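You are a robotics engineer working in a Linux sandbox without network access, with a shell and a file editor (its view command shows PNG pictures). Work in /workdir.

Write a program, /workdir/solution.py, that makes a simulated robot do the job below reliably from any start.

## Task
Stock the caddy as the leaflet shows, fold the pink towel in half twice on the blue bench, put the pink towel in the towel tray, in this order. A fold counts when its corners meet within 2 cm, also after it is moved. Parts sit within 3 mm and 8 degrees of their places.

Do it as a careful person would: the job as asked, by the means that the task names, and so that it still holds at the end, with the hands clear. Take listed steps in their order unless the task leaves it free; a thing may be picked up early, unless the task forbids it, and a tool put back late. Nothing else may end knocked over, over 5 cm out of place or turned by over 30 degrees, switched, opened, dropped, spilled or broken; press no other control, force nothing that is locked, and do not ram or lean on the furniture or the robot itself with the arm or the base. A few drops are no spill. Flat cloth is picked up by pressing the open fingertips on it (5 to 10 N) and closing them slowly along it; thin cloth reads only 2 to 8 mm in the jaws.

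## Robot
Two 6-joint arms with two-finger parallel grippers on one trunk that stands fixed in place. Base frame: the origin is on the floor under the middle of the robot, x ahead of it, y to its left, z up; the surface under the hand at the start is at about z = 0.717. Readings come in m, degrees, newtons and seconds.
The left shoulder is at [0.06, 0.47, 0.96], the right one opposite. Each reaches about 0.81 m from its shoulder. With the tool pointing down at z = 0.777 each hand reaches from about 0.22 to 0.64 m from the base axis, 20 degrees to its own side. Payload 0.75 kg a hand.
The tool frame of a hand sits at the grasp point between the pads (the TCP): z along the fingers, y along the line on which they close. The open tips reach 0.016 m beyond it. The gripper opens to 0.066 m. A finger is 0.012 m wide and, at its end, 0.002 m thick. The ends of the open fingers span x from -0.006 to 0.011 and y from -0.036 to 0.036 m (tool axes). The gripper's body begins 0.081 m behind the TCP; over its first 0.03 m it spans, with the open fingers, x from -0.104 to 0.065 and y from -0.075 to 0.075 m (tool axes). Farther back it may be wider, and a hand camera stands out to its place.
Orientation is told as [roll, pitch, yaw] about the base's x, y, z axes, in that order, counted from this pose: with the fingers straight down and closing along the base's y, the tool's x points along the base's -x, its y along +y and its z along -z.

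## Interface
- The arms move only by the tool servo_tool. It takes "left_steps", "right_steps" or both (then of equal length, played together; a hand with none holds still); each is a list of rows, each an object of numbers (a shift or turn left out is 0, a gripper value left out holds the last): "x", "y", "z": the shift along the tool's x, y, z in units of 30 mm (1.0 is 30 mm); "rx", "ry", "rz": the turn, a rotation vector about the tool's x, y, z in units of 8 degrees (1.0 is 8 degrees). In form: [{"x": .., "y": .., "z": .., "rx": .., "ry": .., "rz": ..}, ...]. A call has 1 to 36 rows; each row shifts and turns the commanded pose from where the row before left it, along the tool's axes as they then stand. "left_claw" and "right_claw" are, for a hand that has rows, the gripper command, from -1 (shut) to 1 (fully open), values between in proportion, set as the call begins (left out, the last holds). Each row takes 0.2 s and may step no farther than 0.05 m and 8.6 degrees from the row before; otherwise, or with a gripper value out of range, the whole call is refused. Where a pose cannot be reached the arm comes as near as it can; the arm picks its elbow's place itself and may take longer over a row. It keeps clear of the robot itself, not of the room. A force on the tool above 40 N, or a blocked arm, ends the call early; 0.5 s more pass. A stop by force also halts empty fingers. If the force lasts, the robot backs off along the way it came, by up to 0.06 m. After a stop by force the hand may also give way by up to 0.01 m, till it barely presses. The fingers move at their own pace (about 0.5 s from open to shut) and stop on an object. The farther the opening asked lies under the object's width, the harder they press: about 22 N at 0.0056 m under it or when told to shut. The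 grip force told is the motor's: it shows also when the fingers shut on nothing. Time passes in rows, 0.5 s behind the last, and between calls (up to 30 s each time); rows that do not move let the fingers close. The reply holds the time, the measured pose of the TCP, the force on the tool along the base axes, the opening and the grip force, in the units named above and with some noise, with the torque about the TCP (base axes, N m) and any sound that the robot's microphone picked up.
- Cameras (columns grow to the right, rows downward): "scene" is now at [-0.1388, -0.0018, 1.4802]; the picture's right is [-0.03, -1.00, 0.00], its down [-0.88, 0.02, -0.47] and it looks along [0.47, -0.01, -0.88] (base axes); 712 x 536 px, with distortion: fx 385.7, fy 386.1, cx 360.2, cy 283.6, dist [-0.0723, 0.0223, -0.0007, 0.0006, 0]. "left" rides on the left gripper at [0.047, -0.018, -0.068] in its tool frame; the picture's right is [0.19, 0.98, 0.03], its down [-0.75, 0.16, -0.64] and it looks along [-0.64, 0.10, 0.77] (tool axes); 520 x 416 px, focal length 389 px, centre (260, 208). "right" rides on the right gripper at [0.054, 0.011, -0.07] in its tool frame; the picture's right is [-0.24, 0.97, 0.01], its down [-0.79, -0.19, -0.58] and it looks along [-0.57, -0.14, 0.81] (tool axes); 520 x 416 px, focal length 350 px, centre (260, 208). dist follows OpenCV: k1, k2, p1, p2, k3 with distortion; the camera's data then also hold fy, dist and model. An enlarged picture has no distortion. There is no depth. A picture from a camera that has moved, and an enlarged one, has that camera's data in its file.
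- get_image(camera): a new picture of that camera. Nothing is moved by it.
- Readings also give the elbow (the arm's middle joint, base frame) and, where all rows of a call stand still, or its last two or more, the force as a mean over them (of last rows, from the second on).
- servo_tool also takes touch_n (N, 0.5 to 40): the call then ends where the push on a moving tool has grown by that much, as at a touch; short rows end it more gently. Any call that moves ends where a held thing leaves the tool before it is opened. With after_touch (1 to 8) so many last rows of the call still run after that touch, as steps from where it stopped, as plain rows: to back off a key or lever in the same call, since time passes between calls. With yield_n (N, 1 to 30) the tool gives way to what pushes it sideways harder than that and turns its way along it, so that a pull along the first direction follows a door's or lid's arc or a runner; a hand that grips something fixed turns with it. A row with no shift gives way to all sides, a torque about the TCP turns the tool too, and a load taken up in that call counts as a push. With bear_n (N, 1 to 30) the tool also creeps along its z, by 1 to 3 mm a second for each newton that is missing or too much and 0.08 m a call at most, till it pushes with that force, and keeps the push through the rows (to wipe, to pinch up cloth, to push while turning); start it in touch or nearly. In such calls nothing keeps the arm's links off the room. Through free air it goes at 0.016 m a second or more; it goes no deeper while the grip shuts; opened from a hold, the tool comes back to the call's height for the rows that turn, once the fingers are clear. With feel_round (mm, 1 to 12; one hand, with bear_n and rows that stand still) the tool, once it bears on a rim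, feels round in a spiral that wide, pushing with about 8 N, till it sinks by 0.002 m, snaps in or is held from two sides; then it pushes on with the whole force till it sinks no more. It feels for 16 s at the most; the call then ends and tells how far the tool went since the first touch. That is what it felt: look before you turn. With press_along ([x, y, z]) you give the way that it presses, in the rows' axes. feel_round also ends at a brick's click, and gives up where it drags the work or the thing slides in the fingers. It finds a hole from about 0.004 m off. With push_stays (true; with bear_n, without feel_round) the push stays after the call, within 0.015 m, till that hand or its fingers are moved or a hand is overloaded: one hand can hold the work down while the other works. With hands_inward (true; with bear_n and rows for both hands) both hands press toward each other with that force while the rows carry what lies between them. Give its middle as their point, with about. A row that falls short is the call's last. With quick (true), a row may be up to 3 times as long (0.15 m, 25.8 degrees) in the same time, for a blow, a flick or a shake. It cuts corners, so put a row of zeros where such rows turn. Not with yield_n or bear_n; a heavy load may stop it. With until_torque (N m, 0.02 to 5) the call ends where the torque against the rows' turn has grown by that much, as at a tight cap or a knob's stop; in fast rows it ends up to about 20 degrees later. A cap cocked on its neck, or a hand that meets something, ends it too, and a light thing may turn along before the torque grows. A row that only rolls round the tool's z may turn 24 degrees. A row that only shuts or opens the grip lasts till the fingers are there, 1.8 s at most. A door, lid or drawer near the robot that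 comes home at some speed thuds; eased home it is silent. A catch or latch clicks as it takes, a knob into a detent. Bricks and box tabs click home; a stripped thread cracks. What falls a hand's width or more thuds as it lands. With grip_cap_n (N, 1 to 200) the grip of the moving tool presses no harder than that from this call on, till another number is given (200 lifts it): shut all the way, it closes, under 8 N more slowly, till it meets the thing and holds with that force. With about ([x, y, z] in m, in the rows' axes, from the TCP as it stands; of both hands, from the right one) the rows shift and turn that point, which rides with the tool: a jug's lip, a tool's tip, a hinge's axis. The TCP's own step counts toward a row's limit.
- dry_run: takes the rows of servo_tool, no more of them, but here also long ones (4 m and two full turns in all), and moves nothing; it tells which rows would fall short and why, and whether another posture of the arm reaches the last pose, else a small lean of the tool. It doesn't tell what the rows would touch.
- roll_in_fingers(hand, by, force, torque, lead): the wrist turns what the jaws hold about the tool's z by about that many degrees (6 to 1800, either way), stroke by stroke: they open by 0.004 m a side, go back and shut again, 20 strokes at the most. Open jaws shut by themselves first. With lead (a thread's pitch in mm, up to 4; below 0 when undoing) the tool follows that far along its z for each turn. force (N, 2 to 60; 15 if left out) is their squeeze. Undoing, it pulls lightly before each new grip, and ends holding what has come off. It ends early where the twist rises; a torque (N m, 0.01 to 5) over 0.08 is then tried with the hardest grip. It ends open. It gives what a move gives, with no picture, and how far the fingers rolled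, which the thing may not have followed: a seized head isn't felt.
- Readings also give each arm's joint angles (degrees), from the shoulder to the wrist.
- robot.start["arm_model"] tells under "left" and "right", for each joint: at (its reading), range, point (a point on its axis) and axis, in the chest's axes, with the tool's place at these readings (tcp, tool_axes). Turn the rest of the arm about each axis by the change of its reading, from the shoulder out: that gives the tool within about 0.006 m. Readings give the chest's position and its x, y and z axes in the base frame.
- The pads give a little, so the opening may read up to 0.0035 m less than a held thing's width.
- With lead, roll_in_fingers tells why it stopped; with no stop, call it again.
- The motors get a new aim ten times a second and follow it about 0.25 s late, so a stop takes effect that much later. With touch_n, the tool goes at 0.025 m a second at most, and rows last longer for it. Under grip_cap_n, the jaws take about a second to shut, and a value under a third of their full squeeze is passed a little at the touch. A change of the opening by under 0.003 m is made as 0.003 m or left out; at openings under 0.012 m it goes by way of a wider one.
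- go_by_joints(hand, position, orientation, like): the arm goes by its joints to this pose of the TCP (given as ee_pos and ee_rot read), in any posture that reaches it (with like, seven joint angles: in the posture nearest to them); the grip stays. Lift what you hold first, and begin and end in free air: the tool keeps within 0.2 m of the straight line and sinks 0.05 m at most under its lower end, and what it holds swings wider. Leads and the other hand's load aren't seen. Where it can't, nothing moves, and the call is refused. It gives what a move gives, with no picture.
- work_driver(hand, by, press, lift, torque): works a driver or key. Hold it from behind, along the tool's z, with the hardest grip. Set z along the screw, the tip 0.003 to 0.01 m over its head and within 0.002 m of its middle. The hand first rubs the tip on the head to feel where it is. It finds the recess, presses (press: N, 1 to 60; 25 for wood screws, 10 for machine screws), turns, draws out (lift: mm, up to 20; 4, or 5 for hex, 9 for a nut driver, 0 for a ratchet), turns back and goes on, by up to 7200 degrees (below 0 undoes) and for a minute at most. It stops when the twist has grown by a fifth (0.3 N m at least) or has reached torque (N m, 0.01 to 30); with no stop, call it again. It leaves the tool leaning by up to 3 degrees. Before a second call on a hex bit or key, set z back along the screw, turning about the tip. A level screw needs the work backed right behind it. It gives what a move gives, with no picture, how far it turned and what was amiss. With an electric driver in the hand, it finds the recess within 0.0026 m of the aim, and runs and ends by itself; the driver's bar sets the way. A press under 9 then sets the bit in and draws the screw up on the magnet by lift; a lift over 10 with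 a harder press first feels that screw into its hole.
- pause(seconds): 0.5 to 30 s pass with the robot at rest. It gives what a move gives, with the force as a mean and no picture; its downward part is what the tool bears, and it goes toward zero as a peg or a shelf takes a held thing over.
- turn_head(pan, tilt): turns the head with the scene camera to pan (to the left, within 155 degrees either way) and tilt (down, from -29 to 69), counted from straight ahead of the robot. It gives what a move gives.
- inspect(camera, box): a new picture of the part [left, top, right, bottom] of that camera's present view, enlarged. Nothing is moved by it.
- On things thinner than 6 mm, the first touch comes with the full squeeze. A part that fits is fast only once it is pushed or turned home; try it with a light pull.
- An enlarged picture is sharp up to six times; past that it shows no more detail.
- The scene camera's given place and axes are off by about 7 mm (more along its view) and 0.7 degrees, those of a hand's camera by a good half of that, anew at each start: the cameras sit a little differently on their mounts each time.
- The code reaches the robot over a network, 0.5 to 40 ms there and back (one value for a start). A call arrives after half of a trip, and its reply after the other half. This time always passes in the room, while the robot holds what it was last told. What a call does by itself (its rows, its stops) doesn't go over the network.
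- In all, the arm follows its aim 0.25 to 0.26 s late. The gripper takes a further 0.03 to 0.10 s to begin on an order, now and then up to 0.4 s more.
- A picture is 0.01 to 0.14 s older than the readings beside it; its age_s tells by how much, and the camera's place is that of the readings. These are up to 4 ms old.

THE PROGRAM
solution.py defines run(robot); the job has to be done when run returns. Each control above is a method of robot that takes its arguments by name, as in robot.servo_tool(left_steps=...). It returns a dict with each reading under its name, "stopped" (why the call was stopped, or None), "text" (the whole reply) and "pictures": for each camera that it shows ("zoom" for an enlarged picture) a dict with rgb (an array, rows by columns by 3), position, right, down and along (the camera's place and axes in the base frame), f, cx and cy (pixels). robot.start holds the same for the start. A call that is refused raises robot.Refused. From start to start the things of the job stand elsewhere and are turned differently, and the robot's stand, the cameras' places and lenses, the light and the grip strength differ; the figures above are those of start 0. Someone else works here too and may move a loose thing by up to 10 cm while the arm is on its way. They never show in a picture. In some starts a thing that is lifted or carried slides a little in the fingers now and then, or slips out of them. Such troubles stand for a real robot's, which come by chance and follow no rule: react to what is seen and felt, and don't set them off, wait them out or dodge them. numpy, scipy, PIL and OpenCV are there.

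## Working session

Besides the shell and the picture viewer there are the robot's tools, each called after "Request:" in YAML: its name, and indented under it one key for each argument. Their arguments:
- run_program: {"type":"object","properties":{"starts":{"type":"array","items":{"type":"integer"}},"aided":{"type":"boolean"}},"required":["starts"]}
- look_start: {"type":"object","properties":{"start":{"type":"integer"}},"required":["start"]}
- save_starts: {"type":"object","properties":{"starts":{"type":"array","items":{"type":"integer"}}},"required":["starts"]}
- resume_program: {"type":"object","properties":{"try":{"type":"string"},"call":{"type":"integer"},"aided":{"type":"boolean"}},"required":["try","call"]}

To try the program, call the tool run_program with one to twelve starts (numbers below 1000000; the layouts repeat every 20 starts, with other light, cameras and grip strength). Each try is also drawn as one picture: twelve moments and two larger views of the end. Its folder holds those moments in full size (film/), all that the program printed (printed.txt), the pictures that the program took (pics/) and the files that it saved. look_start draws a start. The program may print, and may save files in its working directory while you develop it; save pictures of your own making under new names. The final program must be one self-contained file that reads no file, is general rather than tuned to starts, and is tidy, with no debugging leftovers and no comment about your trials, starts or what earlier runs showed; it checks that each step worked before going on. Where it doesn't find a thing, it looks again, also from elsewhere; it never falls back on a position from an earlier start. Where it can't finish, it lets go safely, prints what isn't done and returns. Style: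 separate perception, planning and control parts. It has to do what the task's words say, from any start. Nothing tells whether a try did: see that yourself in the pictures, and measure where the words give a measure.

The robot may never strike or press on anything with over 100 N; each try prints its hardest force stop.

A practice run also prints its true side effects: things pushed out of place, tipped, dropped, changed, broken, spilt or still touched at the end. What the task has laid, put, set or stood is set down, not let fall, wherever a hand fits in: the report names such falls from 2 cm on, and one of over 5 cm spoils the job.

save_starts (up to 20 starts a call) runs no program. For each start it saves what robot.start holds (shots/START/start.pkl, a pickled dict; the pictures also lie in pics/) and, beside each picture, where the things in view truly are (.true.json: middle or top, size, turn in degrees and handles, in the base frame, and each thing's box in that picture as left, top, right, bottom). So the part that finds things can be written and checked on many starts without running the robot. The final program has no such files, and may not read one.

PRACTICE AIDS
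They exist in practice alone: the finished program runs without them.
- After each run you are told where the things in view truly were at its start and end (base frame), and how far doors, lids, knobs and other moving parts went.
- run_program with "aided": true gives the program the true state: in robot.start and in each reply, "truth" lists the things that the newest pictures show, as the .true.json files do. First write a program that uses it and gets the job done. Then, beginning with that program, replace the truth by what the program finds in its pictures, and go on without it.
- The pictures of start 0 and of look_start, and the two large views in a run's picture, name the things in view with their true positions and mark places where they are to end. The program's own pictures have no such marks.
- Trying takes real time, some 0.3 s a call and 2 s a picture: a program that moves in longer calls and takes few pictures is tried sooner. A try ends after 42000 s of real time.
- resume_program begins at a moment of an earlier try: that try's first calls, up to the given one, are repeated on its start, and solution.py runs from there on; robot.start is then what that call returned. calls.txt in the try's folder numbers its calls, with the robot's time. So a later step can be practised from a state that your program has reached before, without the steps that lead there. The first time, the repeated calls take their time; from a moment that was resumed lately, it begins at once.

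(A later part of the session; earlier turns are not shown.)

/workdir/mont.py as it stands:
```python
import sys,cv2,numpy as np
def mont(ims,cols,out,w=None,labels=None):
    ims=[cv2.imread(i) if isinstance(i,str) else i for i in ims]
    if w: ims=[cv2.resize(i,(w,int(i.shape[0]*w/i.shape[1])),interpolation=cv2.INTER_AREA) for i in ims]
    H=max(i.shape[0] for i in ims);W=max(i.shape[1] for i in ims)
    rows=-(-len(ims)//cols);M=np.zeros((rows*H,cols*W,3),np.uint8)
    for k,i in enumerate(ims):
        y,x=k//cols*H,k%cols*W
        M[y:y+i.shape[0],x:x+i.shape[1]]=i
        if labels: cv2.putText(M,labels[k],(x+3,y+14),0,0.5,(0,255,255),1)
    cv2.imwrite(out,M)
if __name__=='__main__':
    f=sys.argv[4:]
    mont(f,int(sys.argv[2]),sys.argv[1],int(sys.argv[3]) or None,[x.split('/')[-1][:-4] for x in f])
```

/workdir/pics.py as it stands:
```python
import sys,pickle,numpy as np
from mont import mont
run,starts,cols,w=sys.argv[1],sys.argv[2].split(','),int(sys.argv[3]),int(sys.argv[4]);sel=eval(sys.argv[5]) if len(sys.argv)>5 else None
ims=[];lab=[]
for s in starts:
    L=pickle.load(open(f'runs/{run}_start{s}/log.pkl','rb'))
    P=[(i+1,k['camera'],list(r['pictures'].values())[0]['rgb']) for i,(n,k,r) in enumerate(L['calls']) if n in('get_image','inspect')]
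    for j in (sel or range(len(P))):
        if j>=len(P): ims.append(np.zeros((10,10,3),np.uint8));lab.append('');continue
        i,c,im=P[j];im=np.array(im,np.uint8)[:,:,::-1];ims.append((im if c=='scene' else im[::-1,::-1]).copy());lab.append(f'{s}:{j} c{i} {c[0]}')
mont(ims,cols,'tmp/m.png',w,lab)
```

```bash
cd /workdir && for s in 0 14 16; do echo == $s; cut -c1-160 runs/016_start$s/out.txt | head -36; done; python3 pics.py 016 0,14,16 8 200
```

```text
== 0
[5 9s] bear [([-1, 1, -1], 7.6, 0.0498), ([-1, -2, -3], 4.3, 0.05)]
[9 15s] pinched [([1, 1, -1], 7.6, 0.0046), ([-1, -2, -3], 4.2, 0.0045)]
[10 16s] lifted [([-2, 0, 14], -1.5, 0.0045), ([-3, 0, 14], -2.6, 0.0045)]
[18 31s] fold1 [[0, 2, -12], [2, -8, -10]] 0.53
[24 43s] bear [([-2, -2, -5], 4.1, 0.05)]
[28 53s] pinched [([-2, -3, -5], 6.2, 0.0069)]
[29 55s] lifted [([0, -1, 14], -1.2, 0.0041)]
[33 58s] up [[9, -95, -5], [-23, 20, 192], [-139, 6, 35], [8, -95, 0]]
[34 60s] (0.11, 0.125) ([[1, -2, 8], [-28, -188, 139], [-128, -216, 0]], 251)
[35 63s] (0.055, 0.07) ([[1, -2, 9], [-26, -135, 83], [-123, -228, 0]], 259)
[36 65s] (0, 0.016) ([[1, -2, 7], [-24, -78, 31], [-125, -221, 1]], 254)
[42 69s] fold2 ([[1, -2, 7], [-11, 1, 19], [-125, -221, 0]], 254) 0.36 0.05245
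[46 74s] [146, 222, 0]
[51 83s] bear [([-3, -4, -6], 2.0, 0.066)]
[55 87s] pinched [([-4, -5, -7], -0.2, 0.0)]
[56 89s] lifted [([0, -1, 16], -1.9, 0.0)]
[57 89s] ([[1, -2, 7], [-11, 0, 22], [-122, -226, 0]], 257)
[59 93s] up ([[1, -2, 7], [-11, 0, 22], [-122, -226, 0]], 257)
[60 96s] -0.06 0.16 ([[1, -2, 7], [-11, 0, 22], [-122, -226, 0]], 257)
[61 98s] -0.06 0.11 ([[1, -2, 7], [-11, 0, 22], [-122, -226, 0]], 257)
[62 100s] -0.01 0.06 ([[1, -2, 7], [-11, 0, 22], [-122, -226, 0]], 257)
[63 102s] 0.025 0.016 ([[1, -2, 7], [-11, 0, 22], [-122, -226, 0]], 257)
[69 108s] end ([[1, -2, 7], [-11, 0, 22], [-122, -226, 0]], 257)
[69 108s] wall 216.7 cpu 1.236
== 14
[5 9s] bear [([-1, 2, -3], 5.5, 0.0502), ([-1, 0, -3], 4.1, 0.0502)]
[9 16s] pinched [([-2, 0, -3], 5.4, 0.0043), ([0, 0, -3], 6.4, 0.0043)]
[10 18s] lifted [([0, 0, 14], -2.1, 0.0043), ([-3, -2, 14], -1.0, 0.0041)]
[18 33s] fold1 [[0, 5, -6], [-1, -8, -6]] 0.52
[24 45s] bear [([-1, -1, -6], 7.3, 0.0599)]
[28 51s] pinched [([-2, -1, -6], 8.6, 0.0084)]
[29 53s] lifted [([-2, -3, 12], -2.2, 0.0081)]
[33 56s] up [[27, -147, 1], [-19, 37, 195], [-22, 47, 161], [29, -146, 0]]
[34 59s] (0.11, 0.125) ([[-1, -5, 6], [6, -185, 137], [2, -186, 99]], 230)
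[35 61s] (0.055, 0.07) ([[0, -5, 6], [0, -129, 81], [-3, -129, 43]], 152)
[36 63s] (0, 0.016) ([[0, -6, 6], [-4, -77, 31], [-4, -93, 25]], 96)
[42 68s] fold2 ([[0, -6, 6], [2, -61, 35], [-2, -90, 25]], 93) 0.26 0.05055
[46 73s] [163, 145, 0]
[51 82s] bear [([-1, 0, -2], 5.5, 0.0659)]
[55 87s] pinched [([1, -1, -4], 6.9, 0.0146)]
[56 88s] lifted [([-3, 0, 13], -2.3, 0.01)]
[57 88s] ([[0, -5, 7], [-5, -52, 44], [-1, -89, 26]], 93)
[59 92s] up ([[-8, 22, 10], [-12, 34, 31], [-6, 43, 50]], 66)
[60 97s] -0.06 0.16 ([[-12, 19, 10], [-14, 32, 33], [-9, 38, 51]], 64)
[61 98s] -0.06 0.11 ([[-9, 11, 1], [-14, 26, 11], [-10, 38, 29]], 49)
[62 100s] -0.01 0.06 ([[-8, 4, 5], [-10, 21, 8], [-6, 20, 14]], 25)
[63 102s] 0.025 0.016 ([[-8, 4, 5], [-11, 21, 8], [-6, 19, 13]], 25)
[69 108s] end ([[-8, 4, 5], [-10, 21, 8], [-6, 19, 13]], 25)
[69 108s] wall 345.6 cpu 1.286
== 16
[5 9s] bear [([-1, 1, 0], 10.5, 0.0496), ([-1, -2, -2], 11.9, 0.0499)]
[9 19s] pinched [([2, 0, 0], 8.3, 0.0043), ([0, -1, -2], 12.1, 0.0037)]
[10 21s] lifted [([1, 1, 14], -2.5, 0.0043), ([-1, 0, 14], -2.2, 0.0036)]
[18 36s] fold1 [[0, 3, -17], [-1, -8, -14]] 0.54
[24 48s] bear [([-2, -1, -4], 4.2, 0.0594)]
[28 63s] pinched [([0, 1, -3], 4.4, 0.0078)]
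[29 64s] lifted [([0, 1, 15], -1.8, 0.0057)]
[33 68s] up [[12, -87, -9], [1, 44, 192], [-73, -6, 8], [-4, -59, 0]]
[34 70s] (0.11, 0.125) ([[16, -32, 10], [-7, -190, 142], [-76, -251, 0]], 262)
[35 72s] (0.055, 0.07) ([[16, -32, 10], [-5, -136, 87], [-76, -251, 0]], 262)
[36 74s] (0, 0.016) ([[16, -32, 10], [-9, -92, 40], [-78, -243, 7]], 255)
[42 79s] fold2 ([[16, -32, 9], [-12, -22, 15], [-76, -233, 15]], 246) 0.37 0.05023
[46 84s] [155, 246, 0]
[50 91s] !! None {'right hand out of reach, approached as far as the arm can': 'row 1 (row 1: joint 2 at its end (1 is at the shoulder); short by 0.004 m and 0.
[51 92s] !! None {'right hand out of reach, approached as far as the arm can': 'row 1 (row 1: joint 2 at its end (1 is at the shoulder); short by 0.008 m and 1.
[51 92s] bear [([-13, -20, 17], 0.5, 0.066)]
[55 96s] pinched [([-14, -21, 13], 0.1, 0.0)]
[56 97s] !! None {'right hand out of reach, approached as far as the arm can': 'row 1 (row 1: joint 2 at its end (1 is at the shoulder); short by 0.005 m and 0.
[56 97s] lifted [([-14, -21, 13], 1.2, 0.0)]
[57 97s] ([[16, -32, 9], [-12, -22, 15], [-76, -233, 15]], 246)
[59 101s] up ([[16, -32, 9], [-12, -22, 15], [-76, -233, 15]], 246)
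[60 108s] -0.06 0.16 ([[16, -32, 9], [-12, -22, 15], [-76, -233, 15]], 246)
[61 109s] -0.06 0.11 ([[16, -32, 9], [-12, -22, 15], [-76, -233, 15]], 246)
[62 111s] -0.01 0.06 ([[16, -32, 9], [-12, -22, 15], [-76, -233, 15]], 246)
[63 112s] 0.025 0.016 ([[16, -32, 9], [-12, -22, 15], [-76, -233, 15]], 246)
[69 120s] end ([[16, -32, 9], [-12, -22, 15], [-76, -233, 15]], 246)
[69 120s] wall 238.2 cpu 1.785
```

View /workdir/tmp/m.png

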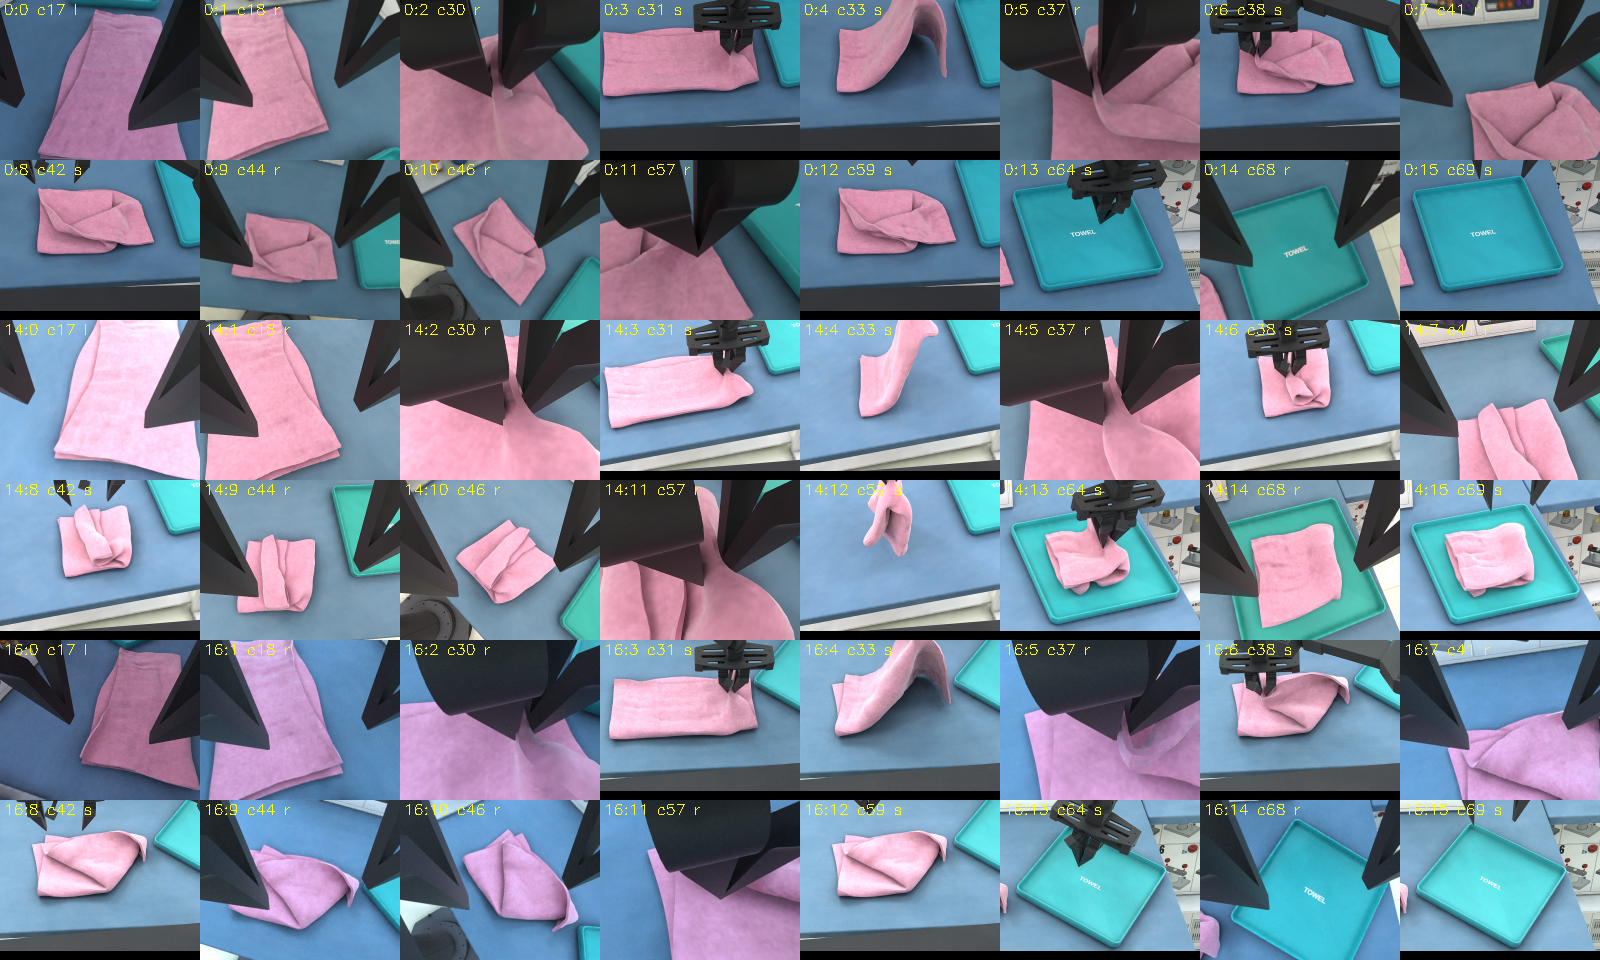

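```bash
cd /workdir && ls && wc -l src/* && cat build.sh && cat src/00_head.py src/05_models.py src/10_geometry.py src/20_view.py
```

```text
__pycache__
an1.py
an2.py
an3.py
an4.py
build.sh
cache.py
dev.py
devhook.py
ex1.py
ex2.py
ex3.py
ex4.py
ex5.py
ex6.py
exbase.py
exc.py
lib.py
mont.py
pics
pics.py
plot.py
ringdev.py
runs
shots
solution.py
src
start0
tl.py
tmp
   13 src/00_head.py
   88 src/05_models.py
  163 src/10_geometry.py
  104 src/20_view.py
  226 src/22_calib.py
  326 src/24_parts.py
  143 src/26_towel.py
  119 src/30_plan.py
  174 src/40_control.py
  229 src/50_task.py
 1585 total
#!/bin/bash
# usage: build.sh [extra experiment file]
cd /workdir; cat src/*.py $1 devhook.py > solution.py; python3 -m py_compile solution.py
"""Stock the hygiene caddy, fold the pink towel twice and lay it in the towel tray."""

from dataclasses import dataclass, replace
from functools import cached_property, lru_cache
from itertools import combinations, product

import cv2
import numpy as np
from scipy import ndimage
from scipy.optimize import least_squares
from scipy.spatial.transform import Rotation


# ======================================================================
# Shapes of the gripper and of the things (metres; the caddy and its
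# parts share one scale, which is measured at each start)
# ======================================================================

# The point midway between the fingertips' ends, in the tool frame.
TIP = np.array([0.0033, 0.0, 0.0163])
# Sections of a finger: distance behind its end, x from and to, y from and to beyond the opening.
FINGER_SECTIONS = ((0.0, -0.0016, 0.0083, 0.0, 0.0018),
                   (0.041, -0.0160, 0.0240, 0.004, 0.0200),
                   (0.058, -0.0230, 0.0330, 0.006, 0.0260),
                   (0.070, -0.0270, 0.0330, 0.007, 0.0270))
# Edges of a finger's outline as its camera sees it, with the finger on their one side.
FINGER_OUTLINE = (((0.0143, 0.0151, -0.0137), (0.0083, 0.00174, 0.0163)),
                  ((0.0083, -0.0001, 0.0163), (-0.0016, -0.0001, 0.0163)),
                  ((-0.0016, -0.0001, 0.0163), (-0.01213, 0.00284, -0.0137)))
FULL_OPENING = 0.066
# How far the joints' readings and a camera's told mount may be off.
JOINT_SPREAD = np.radians([1.0, 0.5, 0.5, 4.0, 1.5, 3.0])
MOUNT_SPREAD = np.array([0.004, 0.004, 0.005, 0.007, 0.007, 0.007])

# Pixels by which a soft lens widens a line.
BLUR_ALLOWANCE = 1.2
# Hue and its tolerance, in degrees.
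HUES = {"blue": (220, 22), "green": (142, 28), "red": (2, 13), "yellow": (51, 13),
        "orange": (27, 11), "purple": (264, 22)}
# The grey to which a camera's picture of the board is balanced.
BOARD_GREY = np.array([125.0, 128.0, 130.0])
BOARD_THICKNESS = 0.008
CLOTH_THICKNESS = 0.004

# The caddy's frame: the middle of its top, x from its front to its back, y to its left.
CADDY_SIZE = np.array([0.120, 0.230, 0.024])
# Rings round the holes: colour, x, y, radius.
RINGS = (("blue", 0.02381, 0.07878, 0.02806), ("green", 0.02742, 0.01459, 0.02306),
         ("red", 0.02994, -0.03959, 0.01756), ("yellow", 0.03037, -0.08676, 0.01405),
         ("orange", -0.03505, 0.04113, 0.01557), ("orange", -0.03468, 0.00097, 0.01557),
         ("purple", -0.03229, -0.04218, 0.01907), ("purple", -0.03187, -0.08835, 0.01907))
RING_CENTRES = np.array([[x, y, 0.0] for _, x, y, _ in RINGS])
HOLES = (*(ring[:3] for ring in RINGS), ("white", -0.03845, 0.08526))
HOLE_DEPTH = 0.016


@dataclass(frozen=True)
class Kind:
    """A kind of part.

    Its profile runs from the foot up: height and radius in millimetres, and what the side
    shows below that height. The radius is laid round a core rectangle with these half sides."""
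    name: str
    colour: str
    count: int
    grip_height: float
    profile: tuple
    core: tuple = (0, 0)
    bore: float = 0

    @property
    def radius(self):
        return self.profile[2][1]


PAINT, LABEL, GLASS = 1, 0, 2
TUB = Kind("polish tub", "green", 1, 29, (
    (0, 18.5, PAINT), (1.3, 19.8, PAINT), (7.5, 20.2, PAINT), (25.3, 20.2, LABEL),
    (40.6, 19.8, PAINT), (42, 18.5, PAINT)))
BEAKER = Kind("mouthwash beaker", "blue", 1, 56, (
    (0, 23.5, PAINT), (1.5, 25, PAINT), (72, 25, PAINT)), bore=23)
TUBE = Kind("microbrush tube", "yellow", 1, 48, (
    (0, 9.5, PAINT), (1.4, 11, PAINT), (19.4, 11.2, PAINT), (43.6, 11.2, LABEL),
    (62.5, 10.9, PAINT), (64, 9.5, PAINT)))
TIMER = Kind("brushing timer", "red", 1, 57, (
    (0, 13.5, PAINT), (1, 14.5, PAINT), (8.4, 14.5, PAINT), (35, 14.5, GLASS),
    (61.6, 14.5, LABEL), (68.2, 14.5, PAINT), (70, 13, PAINT)))
BOTTLE = Kind("varnish bottle", "orange", 2, 35, (
    (0, 11, PAINT), (1.3, 12.2, PAINT), (9.7, 12.6, PAINT), (29, 12.6, LABEL), (41.1, 12.3, PAINT),
    (43, 11.2, PAINT), (43, 8.4, PAINT), (58.2, 8.4, PAINT), (60, 6.6, PAINT)))
FLOSS = Kind("floss dispenser", "white", 1, 32, (
    (0, 1, PAINT), (2, 2.5, PAINT), (44.3, 2.5, PAINT), (46, 1.2, PAINT)), core=(6.5, 17.5))
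POT = Kind("mixing pot", "purple", 2, 26, (
    (0, 14.5, PAINT), (1.2, 16, PAINT), (36, 16, PAINT)), bore=14)
LEAFLET_STEPS = ((TUB, BEAKER), (TUBE, TIMER), (BOTTLE, FLOSS), (POT,))
KINDS = {kind.colour: kind for step in LEAFLET_STEPS for kind in step}

# Roughly the bench's height, as the task tells it; only a first guess for the search.
TOLD_BENCH_HEIGHT = 0.717


# ======================================================================
# Geometry and kinematics
# ======================================================================

UP = np.array([0.0, 0.0, 1.0])
FINGERS_DOWN = np.diag([-1.0, 1.0, -1.0])


def unit(v):
    v = np.asarray(v, float)
    return v / np.maximum(np.linalg.norm(v, axis=-1, keepdims=True), 1e-12)


def wrap(angle, period=2 * np.pi):
    return (angle + period / 2) % period - period / 2


def heading(angle):
    return np.array([np.cos(angle), np.sin(angle), 0.0])


def bearing(v):
    return float(np.arctan2(v[1], v[0]))


def flat_distance(a, b):
    return float(np.hypot(a[0] - b[0], a[1] - b[1]))


def turn(rotvec):
    return cv2.Rodrigues(np.asarray(rotvec, float))[0]


def rotvec(rotation):
    return Rotation.from_matrix(rotation).as_rotvec()


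def pose(position, rotation=np.eye(3)):
    T = np.eye(4)
    T[:3, :3], T[:3, 3] = rotation, position
    return T


def twist(six):
    return pose(six[:3], turn(six[3:6]))


def inverse(T):
    return pose(-T[:3, :3].T @ T[:3, 3], T[:3, :3].T)


def apply(T, points):
    return np.asarray(points, float) @ T[:3, :3].T + T[:3, 3]


def shifted(T, by):
    return pose(T[:3, 3] + by, T[:3, :3])


def yaw_of(T):
    """The turn of a hand about the vertical, read from its closing line."""
    return float(np.arctan2(-T[0, 1], T[1, 1]))


def between(A, B, share):
    """A hand pose on the way from A to B; the wrist never turns through the back."""
    yaw_a, yaw_b = yaw_of(A), yaw_of(B)
    tilt_a, tilt_b = turn(-UP * yaw_a) @ A[:3, :3], turn(-UP * yaw_b) @ B[:3, :3]
    tilt = tilt_a @ turn(share * rotvec(tilt_a.T @ tilt_b))
    return pose(A[:3, 3] + share * (B[:3, 3] - A[:3, 3]),
                turn(UP * (yaw_a + share * (yaw_b - yaw_a))) @ tilt)


def hand_rotation(yaw, lean=0.0):
    """Fingers down, turned by yaw, their tips leaning ahead about the closing line."""
    return turn(UP * yaw) @ turn([0.0, -lean, 0.0]) @ FINGERS_DOWN


def circle(count):
    a = np.arange(count) * 2 * np.pi / count
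    return np.stack([np.cos(a), np.sin(a), 0 * a], -1)


class Chain:
    """The six joints of one arm, from the robot's own arm model."""

    def __init__(self, model, chest):
        self.used = [i for i, axis in enumerate(model["axis"]) if np.any(axis)]
        self.axes = unit(np.array(model["axis"])[self.used]) @ chest[:3, :3].T
        self.points = apply(chest, np.array(model["point"])[self.used])
        self.home = np.radians(model["at"])[self.used]
        self.limits = np.radians(model["range"])[self.used]
        tool = Rotation.from_matrix(np.array(model["tool_axes"]).T).as_matrix()
        self.tool = chest @ pose(model["tcp"], tool)
        self.shoulder = self.points[1]
        self.wrist_in_tool = apply(inverse(self.tool), self.points[4])
        self.stretch = (np.linalg.norm(self.points[2] - self.points[1])
                        + np.linalg.norm(self.points[4] - self.points[2]))

    def forward(self, q, jacobian=False):
        R, p = np.eye(3), np.zeros(3)
        axes, points = [], []
        for axis, point, angle in zip(self.axes, self.points, q - self.home):
            axes.append(R @ axis)
            points.append(R @ point + p)
            R = R @ turn(axis * angle)
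            p = points[-1] - R @ point
        T = pose(p, R) @ self.tool
        if not jacobian:
            return T
        return T, np.vstack([np.cross(axes, T[:3, 3] - np.array(points)).T, np.array(axes).T])

    def solve(self, T, seed):
        q = np.array(seed, float)
        for _ in range(60):
            now, J = self.forward(q, True)
            error = np.r_[T[:3, 3] - now[:3, 3], rotvec(T[:3, :3] @ now[:3, :3].T)]
            if np.abs(error).max() < 2e-6:
                break
            step = np.linalg.solve(J.T @ J + 1e-6 * np.eye(6), J.T @ error)
            q += step * min(1.0, 0.3 / np.abs(step).max())
        return q

    def spare_reach(self, T):
        """How much farther the wrist could be from the shoulder at this tool pose."""
        return self.stretch - np.linalg.norm(apply(T, self.wrist_in_tool) - self.shoulder)


class Body:
    """An arm as it truly is: its chain, its joints' offsets and its camera's mount."""

    def __init__(self, chain, told_mount):
        self.chain = chain
        self.told_mount = told_mount
        self.errors = np.zeros(12)

    def mount(self, errors=None):
        return self.told_mount @ twist((self.errors if errors is None else errors)[6:])

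    def tool(self, joints, errors=None):
        return self.chain.forward(joints + (self.errors if errors is None else errors)[:6])

    def joints_for(self, T, seed):
        return self.chain.solve(T, seed + self.errors[:6]) - self.errors[:6]

    def reaches(self, T, spare=0.02):
        if self.chain.spare_reach(T) < spare:
            return False
        q = self.joints_for(between(self.chain.tool, T, 0.5), self.chain.home)
        q = self.joints_for(T, q)
        inside = np.minimum(q - self.chain.limits[:, 0], self.chain.limits[:, 1] - q)
        return inside.min() > np.radians(3) and np.linalg.norm(self.tool(q) - T) < 1e-3


def finger_corners(opening, side):
    """Corners of one wedge-shaped finger's hull, in the tool frame."""
    corners = []
    for back, x_low, x_high, inner, outer in FINGER_SECTIONS:
        corners += [[x, side * (opening / 2 + y), TIP[2] - back]
                    for x in (x_low, x_high) for y in (inner, outer)]
    return np.array(corners)


# ======================================================================
# Perception: pictures
# ======================================================================

def told_camera(picture):
    axes = np.array([picture["right"], picture["down"], picture["along"]]).T
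    return pose(picture["position"], Rotation.from_matrix(axes).as_matrix())


def sample(image, pixels):
    """Bilinear values of an image at a two-dimensional array of pixels; zero outside."""
    pixels = np.clip(pixels, -1e4, 1e4).astype(np.float32)
    return cv2.remap(image, pixels[..., 0], pixels[..., 1], cv2.INTER_LINEAR)


def to_hsv(rgb):
    return cv2.cvtColor(np.asarray(rgb, np.float32) / 255, cv2.COLOR_RGB2HSV)


def hue_match(hsv, hue, tolerance):
    return np.exp(-(wrap(hsv[..., 0] - hue, 360) / tolerance) ** 4)


def plane_grid(frame, half_x, half_y, cell):
    """Points of a level grid round a frame's origin; rows run along its x."""
    x, y = np.meshgrid(np.arange(-half_x, half_x + cell / 2, cell),
                       np.arange(-half_y, half_y + cell / 2, cell), indexing="ij")
    return apply(frame, np.stack([x, y, 0 * x], -1))


def peaks(score, spacing, least, count):
    found = np.argwhere((score == ndimage.maximum_filter(score, spacing)) & (score > least))
    return [tuple(p) for p in found[np.argsort(-score[tuple(found.T)])[:count]]]


def summit(rows, columns):
    """Where, between its samples, each row has the peak that lies at the given column."""
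    r, c = np.arange(len(rows)), np.clip(columns, 1, rows.shape[1] - 2)
    bend = np.minimum(rows[r, c - 1] - 2 * rows[r, c] + rows[r, c + 1], -1e-9)
    return c + np.clip(0.5 * (rows[r, c - 1] - rows[r, c + 1]) / bend, -1, 1)


def softened(misses, scale):
    """Residuals whose squares grow only slowly past the scale, so that outliers count little."""
    return np.sign(misses) * scale * np.sqrt(np.log1p((misses / scale) ** 2))


class View:
    """A picture of a hand's camera, placed by the present calibration of its arm."""

    def __init__(self, picture, body, joints, opening, balance):
        self.rgb = np.asarray(picture["rgb"], np.float32) * np.asarray(balance, np.float32)
        self.glare = cv2.GaussianBlur(np.asarray(picture["rgb"], np.float32), (0, 0), 1.0) > 246
        self.focal = picture["f"]
        self.centre = np.array([picture["cx"], picture["cy"]]) - 0.5
        self.body, self.opening = body, opening
        self.joints = body.chain.solve(told_camera(picture) @ inverse(body.told_mount), joints)
        self.hsv = to_hsv(cv2.GaussianBlur(self.rgb, (0, 0), 0.7))
        self.place()

    def place(self):
        self.tool = self.body.tool(self.joints)
        self.camera = self.tool @ self.body.mount()
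        self.clear = self._beside_fingers()

    def _beside_fingers(self):
        """One where the picture shows the room, zero where it shows the own fingers."""
        covered = np.zeros(self.rgb.shape[:2], np.uint8)
        for side in (-1, 1):
            self.paint(covered, apply(self.tool, finger_corners(self.opening, side)))
        clear = 1 - cv2.dilate(covered, np.ones((7, 7), np.uint8)).astype(np.float32)
        clear[[0, -1]], clear[:, [0, -1]] = 0, 0
        return clear

    def project(self, points, camera=None):
        local = apply(inverse(self.camera if camera is None else camera), points)
        return local[..., :2] / np.maximum(local[..., 2:], 1e-3) * self.focal + self.centre

    def on_level(self, pixels, height):
        """Where the rays of these pixels meet a level plane."""
        local = (np.asarray(pixels, float) - self.centre) / self.focal
        rays = np.concatenate([local, np.ones_like(local[..., :1])], -1) @ self.camera[:3, :3].T
        eye = self.camera[:3, 3]
        return eye + rays * (height - eye[2]) / np.minimum(rays[..., 2:], -1e-3)

    def paint(self, mask, points, value=1):
        """Fills the outline of a convex solid into a mask."""
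        pixels = np.round(np.clip(self.project(points), -2e4, 2e4)).astype(np.int32)
        cv2.fillConvexPoly(mask, cv2.convexHull(pixels), value)

    def beside(self, things):
        """One where neither the fingers nor these things are in the way."""
        free = self.clear.copy()
        for thing in things:
            self.paint(free, thing.hull(), 0)
        return free

    def across(self, points, tangents, camera=None):
        """The pixels of points on an edge, and the edge's normals in the picture."""
        pixels = self.project(points, camera)
        along = unit(self.project(points + 1e-4 * tangents, camera) - pixels)
        return pixels, along[:, ::-1] * [-1, 1]
```

```bash
cd /workdir && cat src/40_control.py src/26_towel.py
```

```text
# ======================================================================
# Control
# ======================================================================

# Friction: a joint trails its command by its play, which grows with each metre that the arm
# is stretched out; so does the shoulder's droop.
PLAY = np.radians([0.25, 0.2, 0.4, 0.15, 0.15, 0.15])
PLAY_PER_METRE = np.radians([0.0, 1.0, 0.0, 0.0, 0.0, 0.0])
DROOP_PER_METRE = np.radians([0.0, -1.2, 0.0, 0.0, 0.0, 0.0])
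# The share of a joint's miss that is added to its later commands.
LEARNING = np.array([0.6, 0.7, 0.7, 0.4, 0.4, 0.4])
# Newton metres that a joint gives for each radian by which its command leads it.
STIFFNESS = np.array([43.0, 265.0, 227.0, 10.0, 37.0, 10.0])
MOST_ROWS = 36


class Failure(Exception):
    """A step of the job could not be done."""


class Arm:
    """One arm. Poses given to it and by it are true ones, as far as it is calibrated."""

    def __init__(self, rig, side):
        self.rig, self.side = rig, side
        start = rig.robot.start
        chest = pose(start["chest position"],
                     Rotation.from_matrix(np.array(start["chest axes"]).T).as_matrix())
        self.body = Body(Chain(start["arm_model"][side], chest),
                         inverse(self.reading()) @ told_camera(start["pictures"][side]))
        self.command = self.reading()
        self.bias = np.zeros(6)
        self.balance = np.ones(3)

    def read(self, name):
        return self.rig.state[f"{self.side}_{name}"]

    def reading(self):
        rotation = Rotation.from_euler("xyz", self.read("ee_rot"), degrees=True).as_matrix()
        return pose(self.read("ee_pos"), rotation @ FINGERS_DOWN)

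    def joints(self):
        chain = self.body.chain
        return chain.solve(self.reading(), np.radians(self.read("joint angles"))[chain.used])

    def where(self):
        return self.body.tool(self.joints())

    def opening(self):
        return self.read("finger_gap")

    def view_of(self, picture):
        return View(picture, self.body, self.joints(), self.opening(), self.balance)

    def look(self):
        return self.view_of(self.rig.robot.get_image(camera=self.side)["pictures"][self.side])

    def friction(self, T):
        """Each joint's play with the hand at this pose, and the middle of that play."""
        stretch = flat_distance(T[:3, 3], self.body.chain.shoulder)
        return PLAY + PLAY_PER_METRE * stretch, self.bias + DROOP_PER_METRE * stretch

    def give(self, joints):
        """How far the joints' commands lead them for each newton with which the tips push down."""
        tool, J = self.body.chain.forward(joints + self.body.errors[:6], jacobian=True)
        return J.T @ np.r_[-UP, np.cross(tool[:3, :3] @ TIP, -UP)] / STIFFNESS

    def commands_for(self, path, push=0.0):
        """Commanded poses that take the hand along a path, leading each joint by its play and
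        by what it takes to push down with so many newtons."""
        q = self.joints()
        lead = self.body.chain.solve(self.command, q) - q - self.friction(self.command)[1]
        commands = []
        for T in path:
            before, q = q, self.body.joints_for(T, q)
            play, middle = self.friction(T)
            lead = np.clip(np.clip(lead, -play, play) + 5 * (q - before), -play, play)
            commands.append(self.body.chain.forward(q + middle + lead + push * self.give(q)))
        return commands

    def learn(self, target):
        q = self.joints()
        miss = np.clip(self.body.joints_for(target, q) - q, -0.012, 0.012)
        self.bias = self.bias + LEARNING * miss

    def move(self, *stops, speed=0.17, rest=1, opening=None, free=True, **options):
        """Goes through the stops in straight lines; False if the move was cut short."""
        path = trace_path([self.where(), *stops], speed)
        whole = self.rig.play({self: self.commands_for(path + path[-1:] * rest)},
                              {self: opening}, **options)
        if whole and free:
            self.learn(path[-1])
        return whole

    def grip(self, opening, rest=2, **options):
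        return self.rig.play({self: [self.command] * rest}, {self: opening}, **options)

    def miss(self, target, point):
        """How far a point of the tool is beside its target, and how far above it."""
        error = apply(self.where(), point) - apply(target, point)
        return float(np.hypot(*error[:2])), float(error[2])

    def press(self, target, point):
        """Goes gently down to a target that may be blocked; how far above it the hand stays."""
        self.move(target, speed=0.03, free=False)
        short = self.miss(target, point)[1]
        self.learn(shifted(target, UP * short))
        return short

    def lower(self, target, heights):
        """Comes down over a target in stages, each of which corrects the one before."""
        return all(self.move(shifted(target, UP * height), speed=0.03 + 1.5 * (height - heights[-1]))
                   for height in heights)


def trace_path(stops, speed):
    """Poses, one for each row, along straight lines through the stops."""
    path = []
    for A, B in zip(stops, stops[1:]):
        swing = 4 * np.linalg.norm(rotvec(A[:3, :3].T @ between(A, B, 0.25)[:3, :3]))
        rows = max(np.linalg.norm(B[:3, 3] - A[:3, 3]) / (0.2 * speed), swing / np.radians(6.5), 1)
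        rows = int(np.ceil(rows))
        path += [between(A, B, (k + 1) / rows) for k in range(rows)]
    return path


def row_between(A, B):
    step = inverse(A) @ B
    values = np.r_[step[:3, 3] / 0.03, np.degrees(rotvec(step[:3, :3])) / 8]
    return dict(zip(("x", "y", "z", "rx", "ry", "rz"), map(float, values)))


def rows_needed(A, B):
    step = inverse(A) @ B
    return int(max(np.linalg.norm(step[:3, 3]) / 0.048,
                   np.linalg.norm(rotvec(step[:3, :3])) / np.radians(8.3))) + 1


class Rig:
    """The robot with both arms and its newest readings."""

    def __init__(self, robot):
        self.robot, self.state = robot, robot.start
        self.left, self.right = Arm(self, "left"), Arm(self, "right")

    def play(self, commands, openings, **options):
        """Plays equally long lists of commanded poses; False if that was cut short."""
        arms = list(commands)
        steps, last = [], [arm.command for arm in arms]
        for poses in zip(*commands.values()):
            count = max(rows_needed(A, B) for A, B in zip(last, poses))
            steps += [[between(A, B, (k + 1) / count) for A, B in zip(last, poses)]
                      for k in range(count)]
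            last = poses
        return all(self._call(arms, steps[first:first + MOST_ROWS], openings, options)
                   for first in range(0, len(steps), MOST_ROWS))

    def _call(self, arms, steps, openings, options):
        call = dict(options)
        for arm, poses in zip(arms, zip(*steps)):
            call[f"{arm.side}_steps"] = [row_between(A, B)
                                         for A, B in zip((arm.command, *poses), poses)]
            if openings.get(arm) is not None:
                share = np.clip(openings[arm] / FULL_OPENING, 0, 1)
                call[f"{arm.side}_claw"] = float(2 * share - 1)
        self.state = self.robot.servo_tool(**call)
        whole = not self.state["stopped"] and "out of reach" not in self.state["text"]
        for arm, last in zip(arms, steps[-1]):
            arm.command = last
            if not whole:
                arm.command, arm.bias = arm.reading(), np.zeros(6)
        return whole


# ======================================================================
# Perception: the towel and the tray
# ======================================================================

def pinkness(view):
    """From zero to one: how much each pixel looks like the towel; glare makes it paler."""
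    hsv = view.hsv
    least = np.where(view.glare[..., 0], 0.05, 0.12)
    return (hue_match(hsv, 325, 48) * np.clip((hsv[..., 1] - least) / 0.08, 0, 1)
            * (hsv[..., 2] > 0.25) * ~view.glare[..., 1]).astype(np.float32)


def tealness(view):
    hsv = view.hsv
    return hue_match(hsv, 180, 17) * np.clip((hsv[..., 1] - 0.4) / 0.1, 0, 1) * (hsv[..., 2] > 0.15)


def largest_patch(mask):
    labels, count = ndimage.label(mask)
    return labels == 1 + np.argmax(np.bincount(labels.ravel())[1:]) if count else mask


class Chart:
    """What several views show of one level, as seen from straight above."""
    CELL = 0.0015

    def __init__(self, views, height):
        self.views = views
        self.grid = plane_grid(pose([0.47, -0.05, height]), 0.36, 0.6, self.CELL)
        self.pixels = [view.project(self.grid) for view in views]
        self.weights = []
        for view, pixels in zip(views, self.pixels):
            rays = view.camera[:3, 3] - self.grid
            self.weights.append(sample(view.clear, pixels) * rays[..., 2] ** 2 / (rays ** 2).sum(-1) ** 2)
        self.known = sum(self.weights) > 0

    def patch(self, likeness):
        """The cells of the largest patch of one look."""
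        alike = sum(weight * sample(likeness(view), pixels)
                    for view, pixels, weight in zip(self.views, self.pixels, self.weights))
        mask = ndimage.binary_opening(alike > 0.5 * sum(self.weights), iterations=1)
        return ndimage.binary_fill_holes(largest_patch(mask))

    def area(self, patch):
        return patch.sum() * self.CELL ** 2

    def unseen_border(self, patch):
        """Points beside the patch that no view shows."""
        return self.grid[ndimage.binary_dilation(patch, iterations=4) & ~self.known]

    def box(self, patch):
        """The frame and the half sides of the least rectangle round a patch; its x points ahead."""
        points = self.grid[patch]
        angle = np.radians(cv2.minAreaRect(np.float32(points[:, :2]))[2])
        rotation = turn(UP * wrap(angle, np.pi / 2))
        local = points @ rotation
        return pose(rotation @ (local.max(0) + local.min(0)) / 2, rotation), np.ptp(local, axis=0) / 2


# The ways out of a rectangle to its corners: near left, near right, far right, far left.
DIAGONALS = np.array([[-1.0, 1, 0], [-1, -1, 0], [1, -1, 0], [1, 1, 0]])


@dataclass
class Cloth:
    """The towel's outline: the rectangle round it, and the points that it covers."""
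    frame: np.ndarray
    half: np.ndarray
    points: np.ndarray

    @property
    def middle(self):
        return self.frame[:3, 3]

    @property
    def outward(self):
        return unit(DIAGONALS @ self.frame[:3, :3].T)

    @cached_property
    def corners(self):
        return self.points[np.argmax(self.points @ self.outward.T, 0)]


def bench_colour(view):
    """The bench's blue beside the towel, by which one camera's colours are matched to the other's."""
    towel = largest_patch(pinkness(view) > 0.5)
    distance = ndimage.distance_transform_edt(~towel)
    bench = ((abs(distance - 25) < 15) & (hue_match(view.hsv, 215, 22) > 0.4)
             & (view.hsv[..., 1] > 0.2) & (view.hsv[..., 1] < 0.58) & (view.hsv[..., 2] > 0.3))
    return np.median(view.rgb[bench], 0) if bench.sum() > 300 else None


def corner_pixel(view, expected, outward):
    """Where a view shows this corner of the flat towel, or None."""
    pink = pinkness(view)
    contours = cv2.findContours(np.uint8(pink > 0.5), cv2.RETR_EXTERNAL, cv2.CHAIN_APPROX_NONE)[0]
    pixels = np.vstack([np.zeros((0, 2))] + [c[:, 0] for c in contours if cv2.contourArea(c) > 1200])
    offsets = view.on_level(pixels, expected[2]) - expected
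    near = np.linalg.norm(offsets, axis=1) < 0.12
    if not near.any():
        return None
    pixel = pixels[near][np.argmax(offsets[near] @ outward)]
    around = view.project(view.on_level(pixel, expected[2]) + 0.012 * circle(48)[None])
    if sample(view.clear, around).min() < 0.99 or not 0.19 < sample(pink, around).mean() < 0.35:
        return None
    redness = cv2.GaussianBlur(np.maximum(view.rgb[..., 0] - view.rgb[..., 1], -25), (0, 0), 0.7)
    return cv2.cornerSubPix(redness, np.float32([[pixel]]), (7, 7), (1, 1),
                            (cv2.TERM_CRITERIA_COUNT, 10, 0))[0, 0].astype(float)


def corner_sightings(views, cloth):
    return [(view, [number], pixel, 0.7) for view in views for number in range(4)
            if (pixel := corner_pixel(view, cloth.corners[number], cloth.outward[number])) is not None]


def calibrate_on_towel(body, views, other_views, cloth):
    """Calibrates an arm on the towel's corners, which the other, calibrated arm has seen too.

    That also tells the one thing that the other arm could not find alone: its first joint's offset.
    Returns how the other arm's frame turns by it, the number of sightings and their miss."""
    other = other_views[0].body
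    axis = pose(other.chain.points[0])
    sightings, theirs = corner_sightings(views, cloth), corner_sightings(other_views, cloth)

    def swing(z):
        return axis @ pose(np.zeros(3), turn(other.chain.axes[0] * z[0])) @ inverse(axis)

    def corners(z):
        return cloth.corners + z[1:].reshape(4, 3)

    def their_misses(z):
        return np.ravel([(view.project(corners(z)[which]) - pixel) / (2 * noise)
                         for view, which, pixel, noise in theirs])

    z, miss = calibrate(body, views, sightings, lambda z: apply(swing(z), corners(z)),
                        [JOINT_SPREAD[0]] + [0.01, 0.01, 0.002] * 4, their_misses)
    note("corners", len(theirs), z[1:] * 1e3, np.abs(their_misses(z)).max())
    other.errors[0] += z[0]
    for view in other_views:
        view.place()
    return swing(z), len(sightings), miss
```

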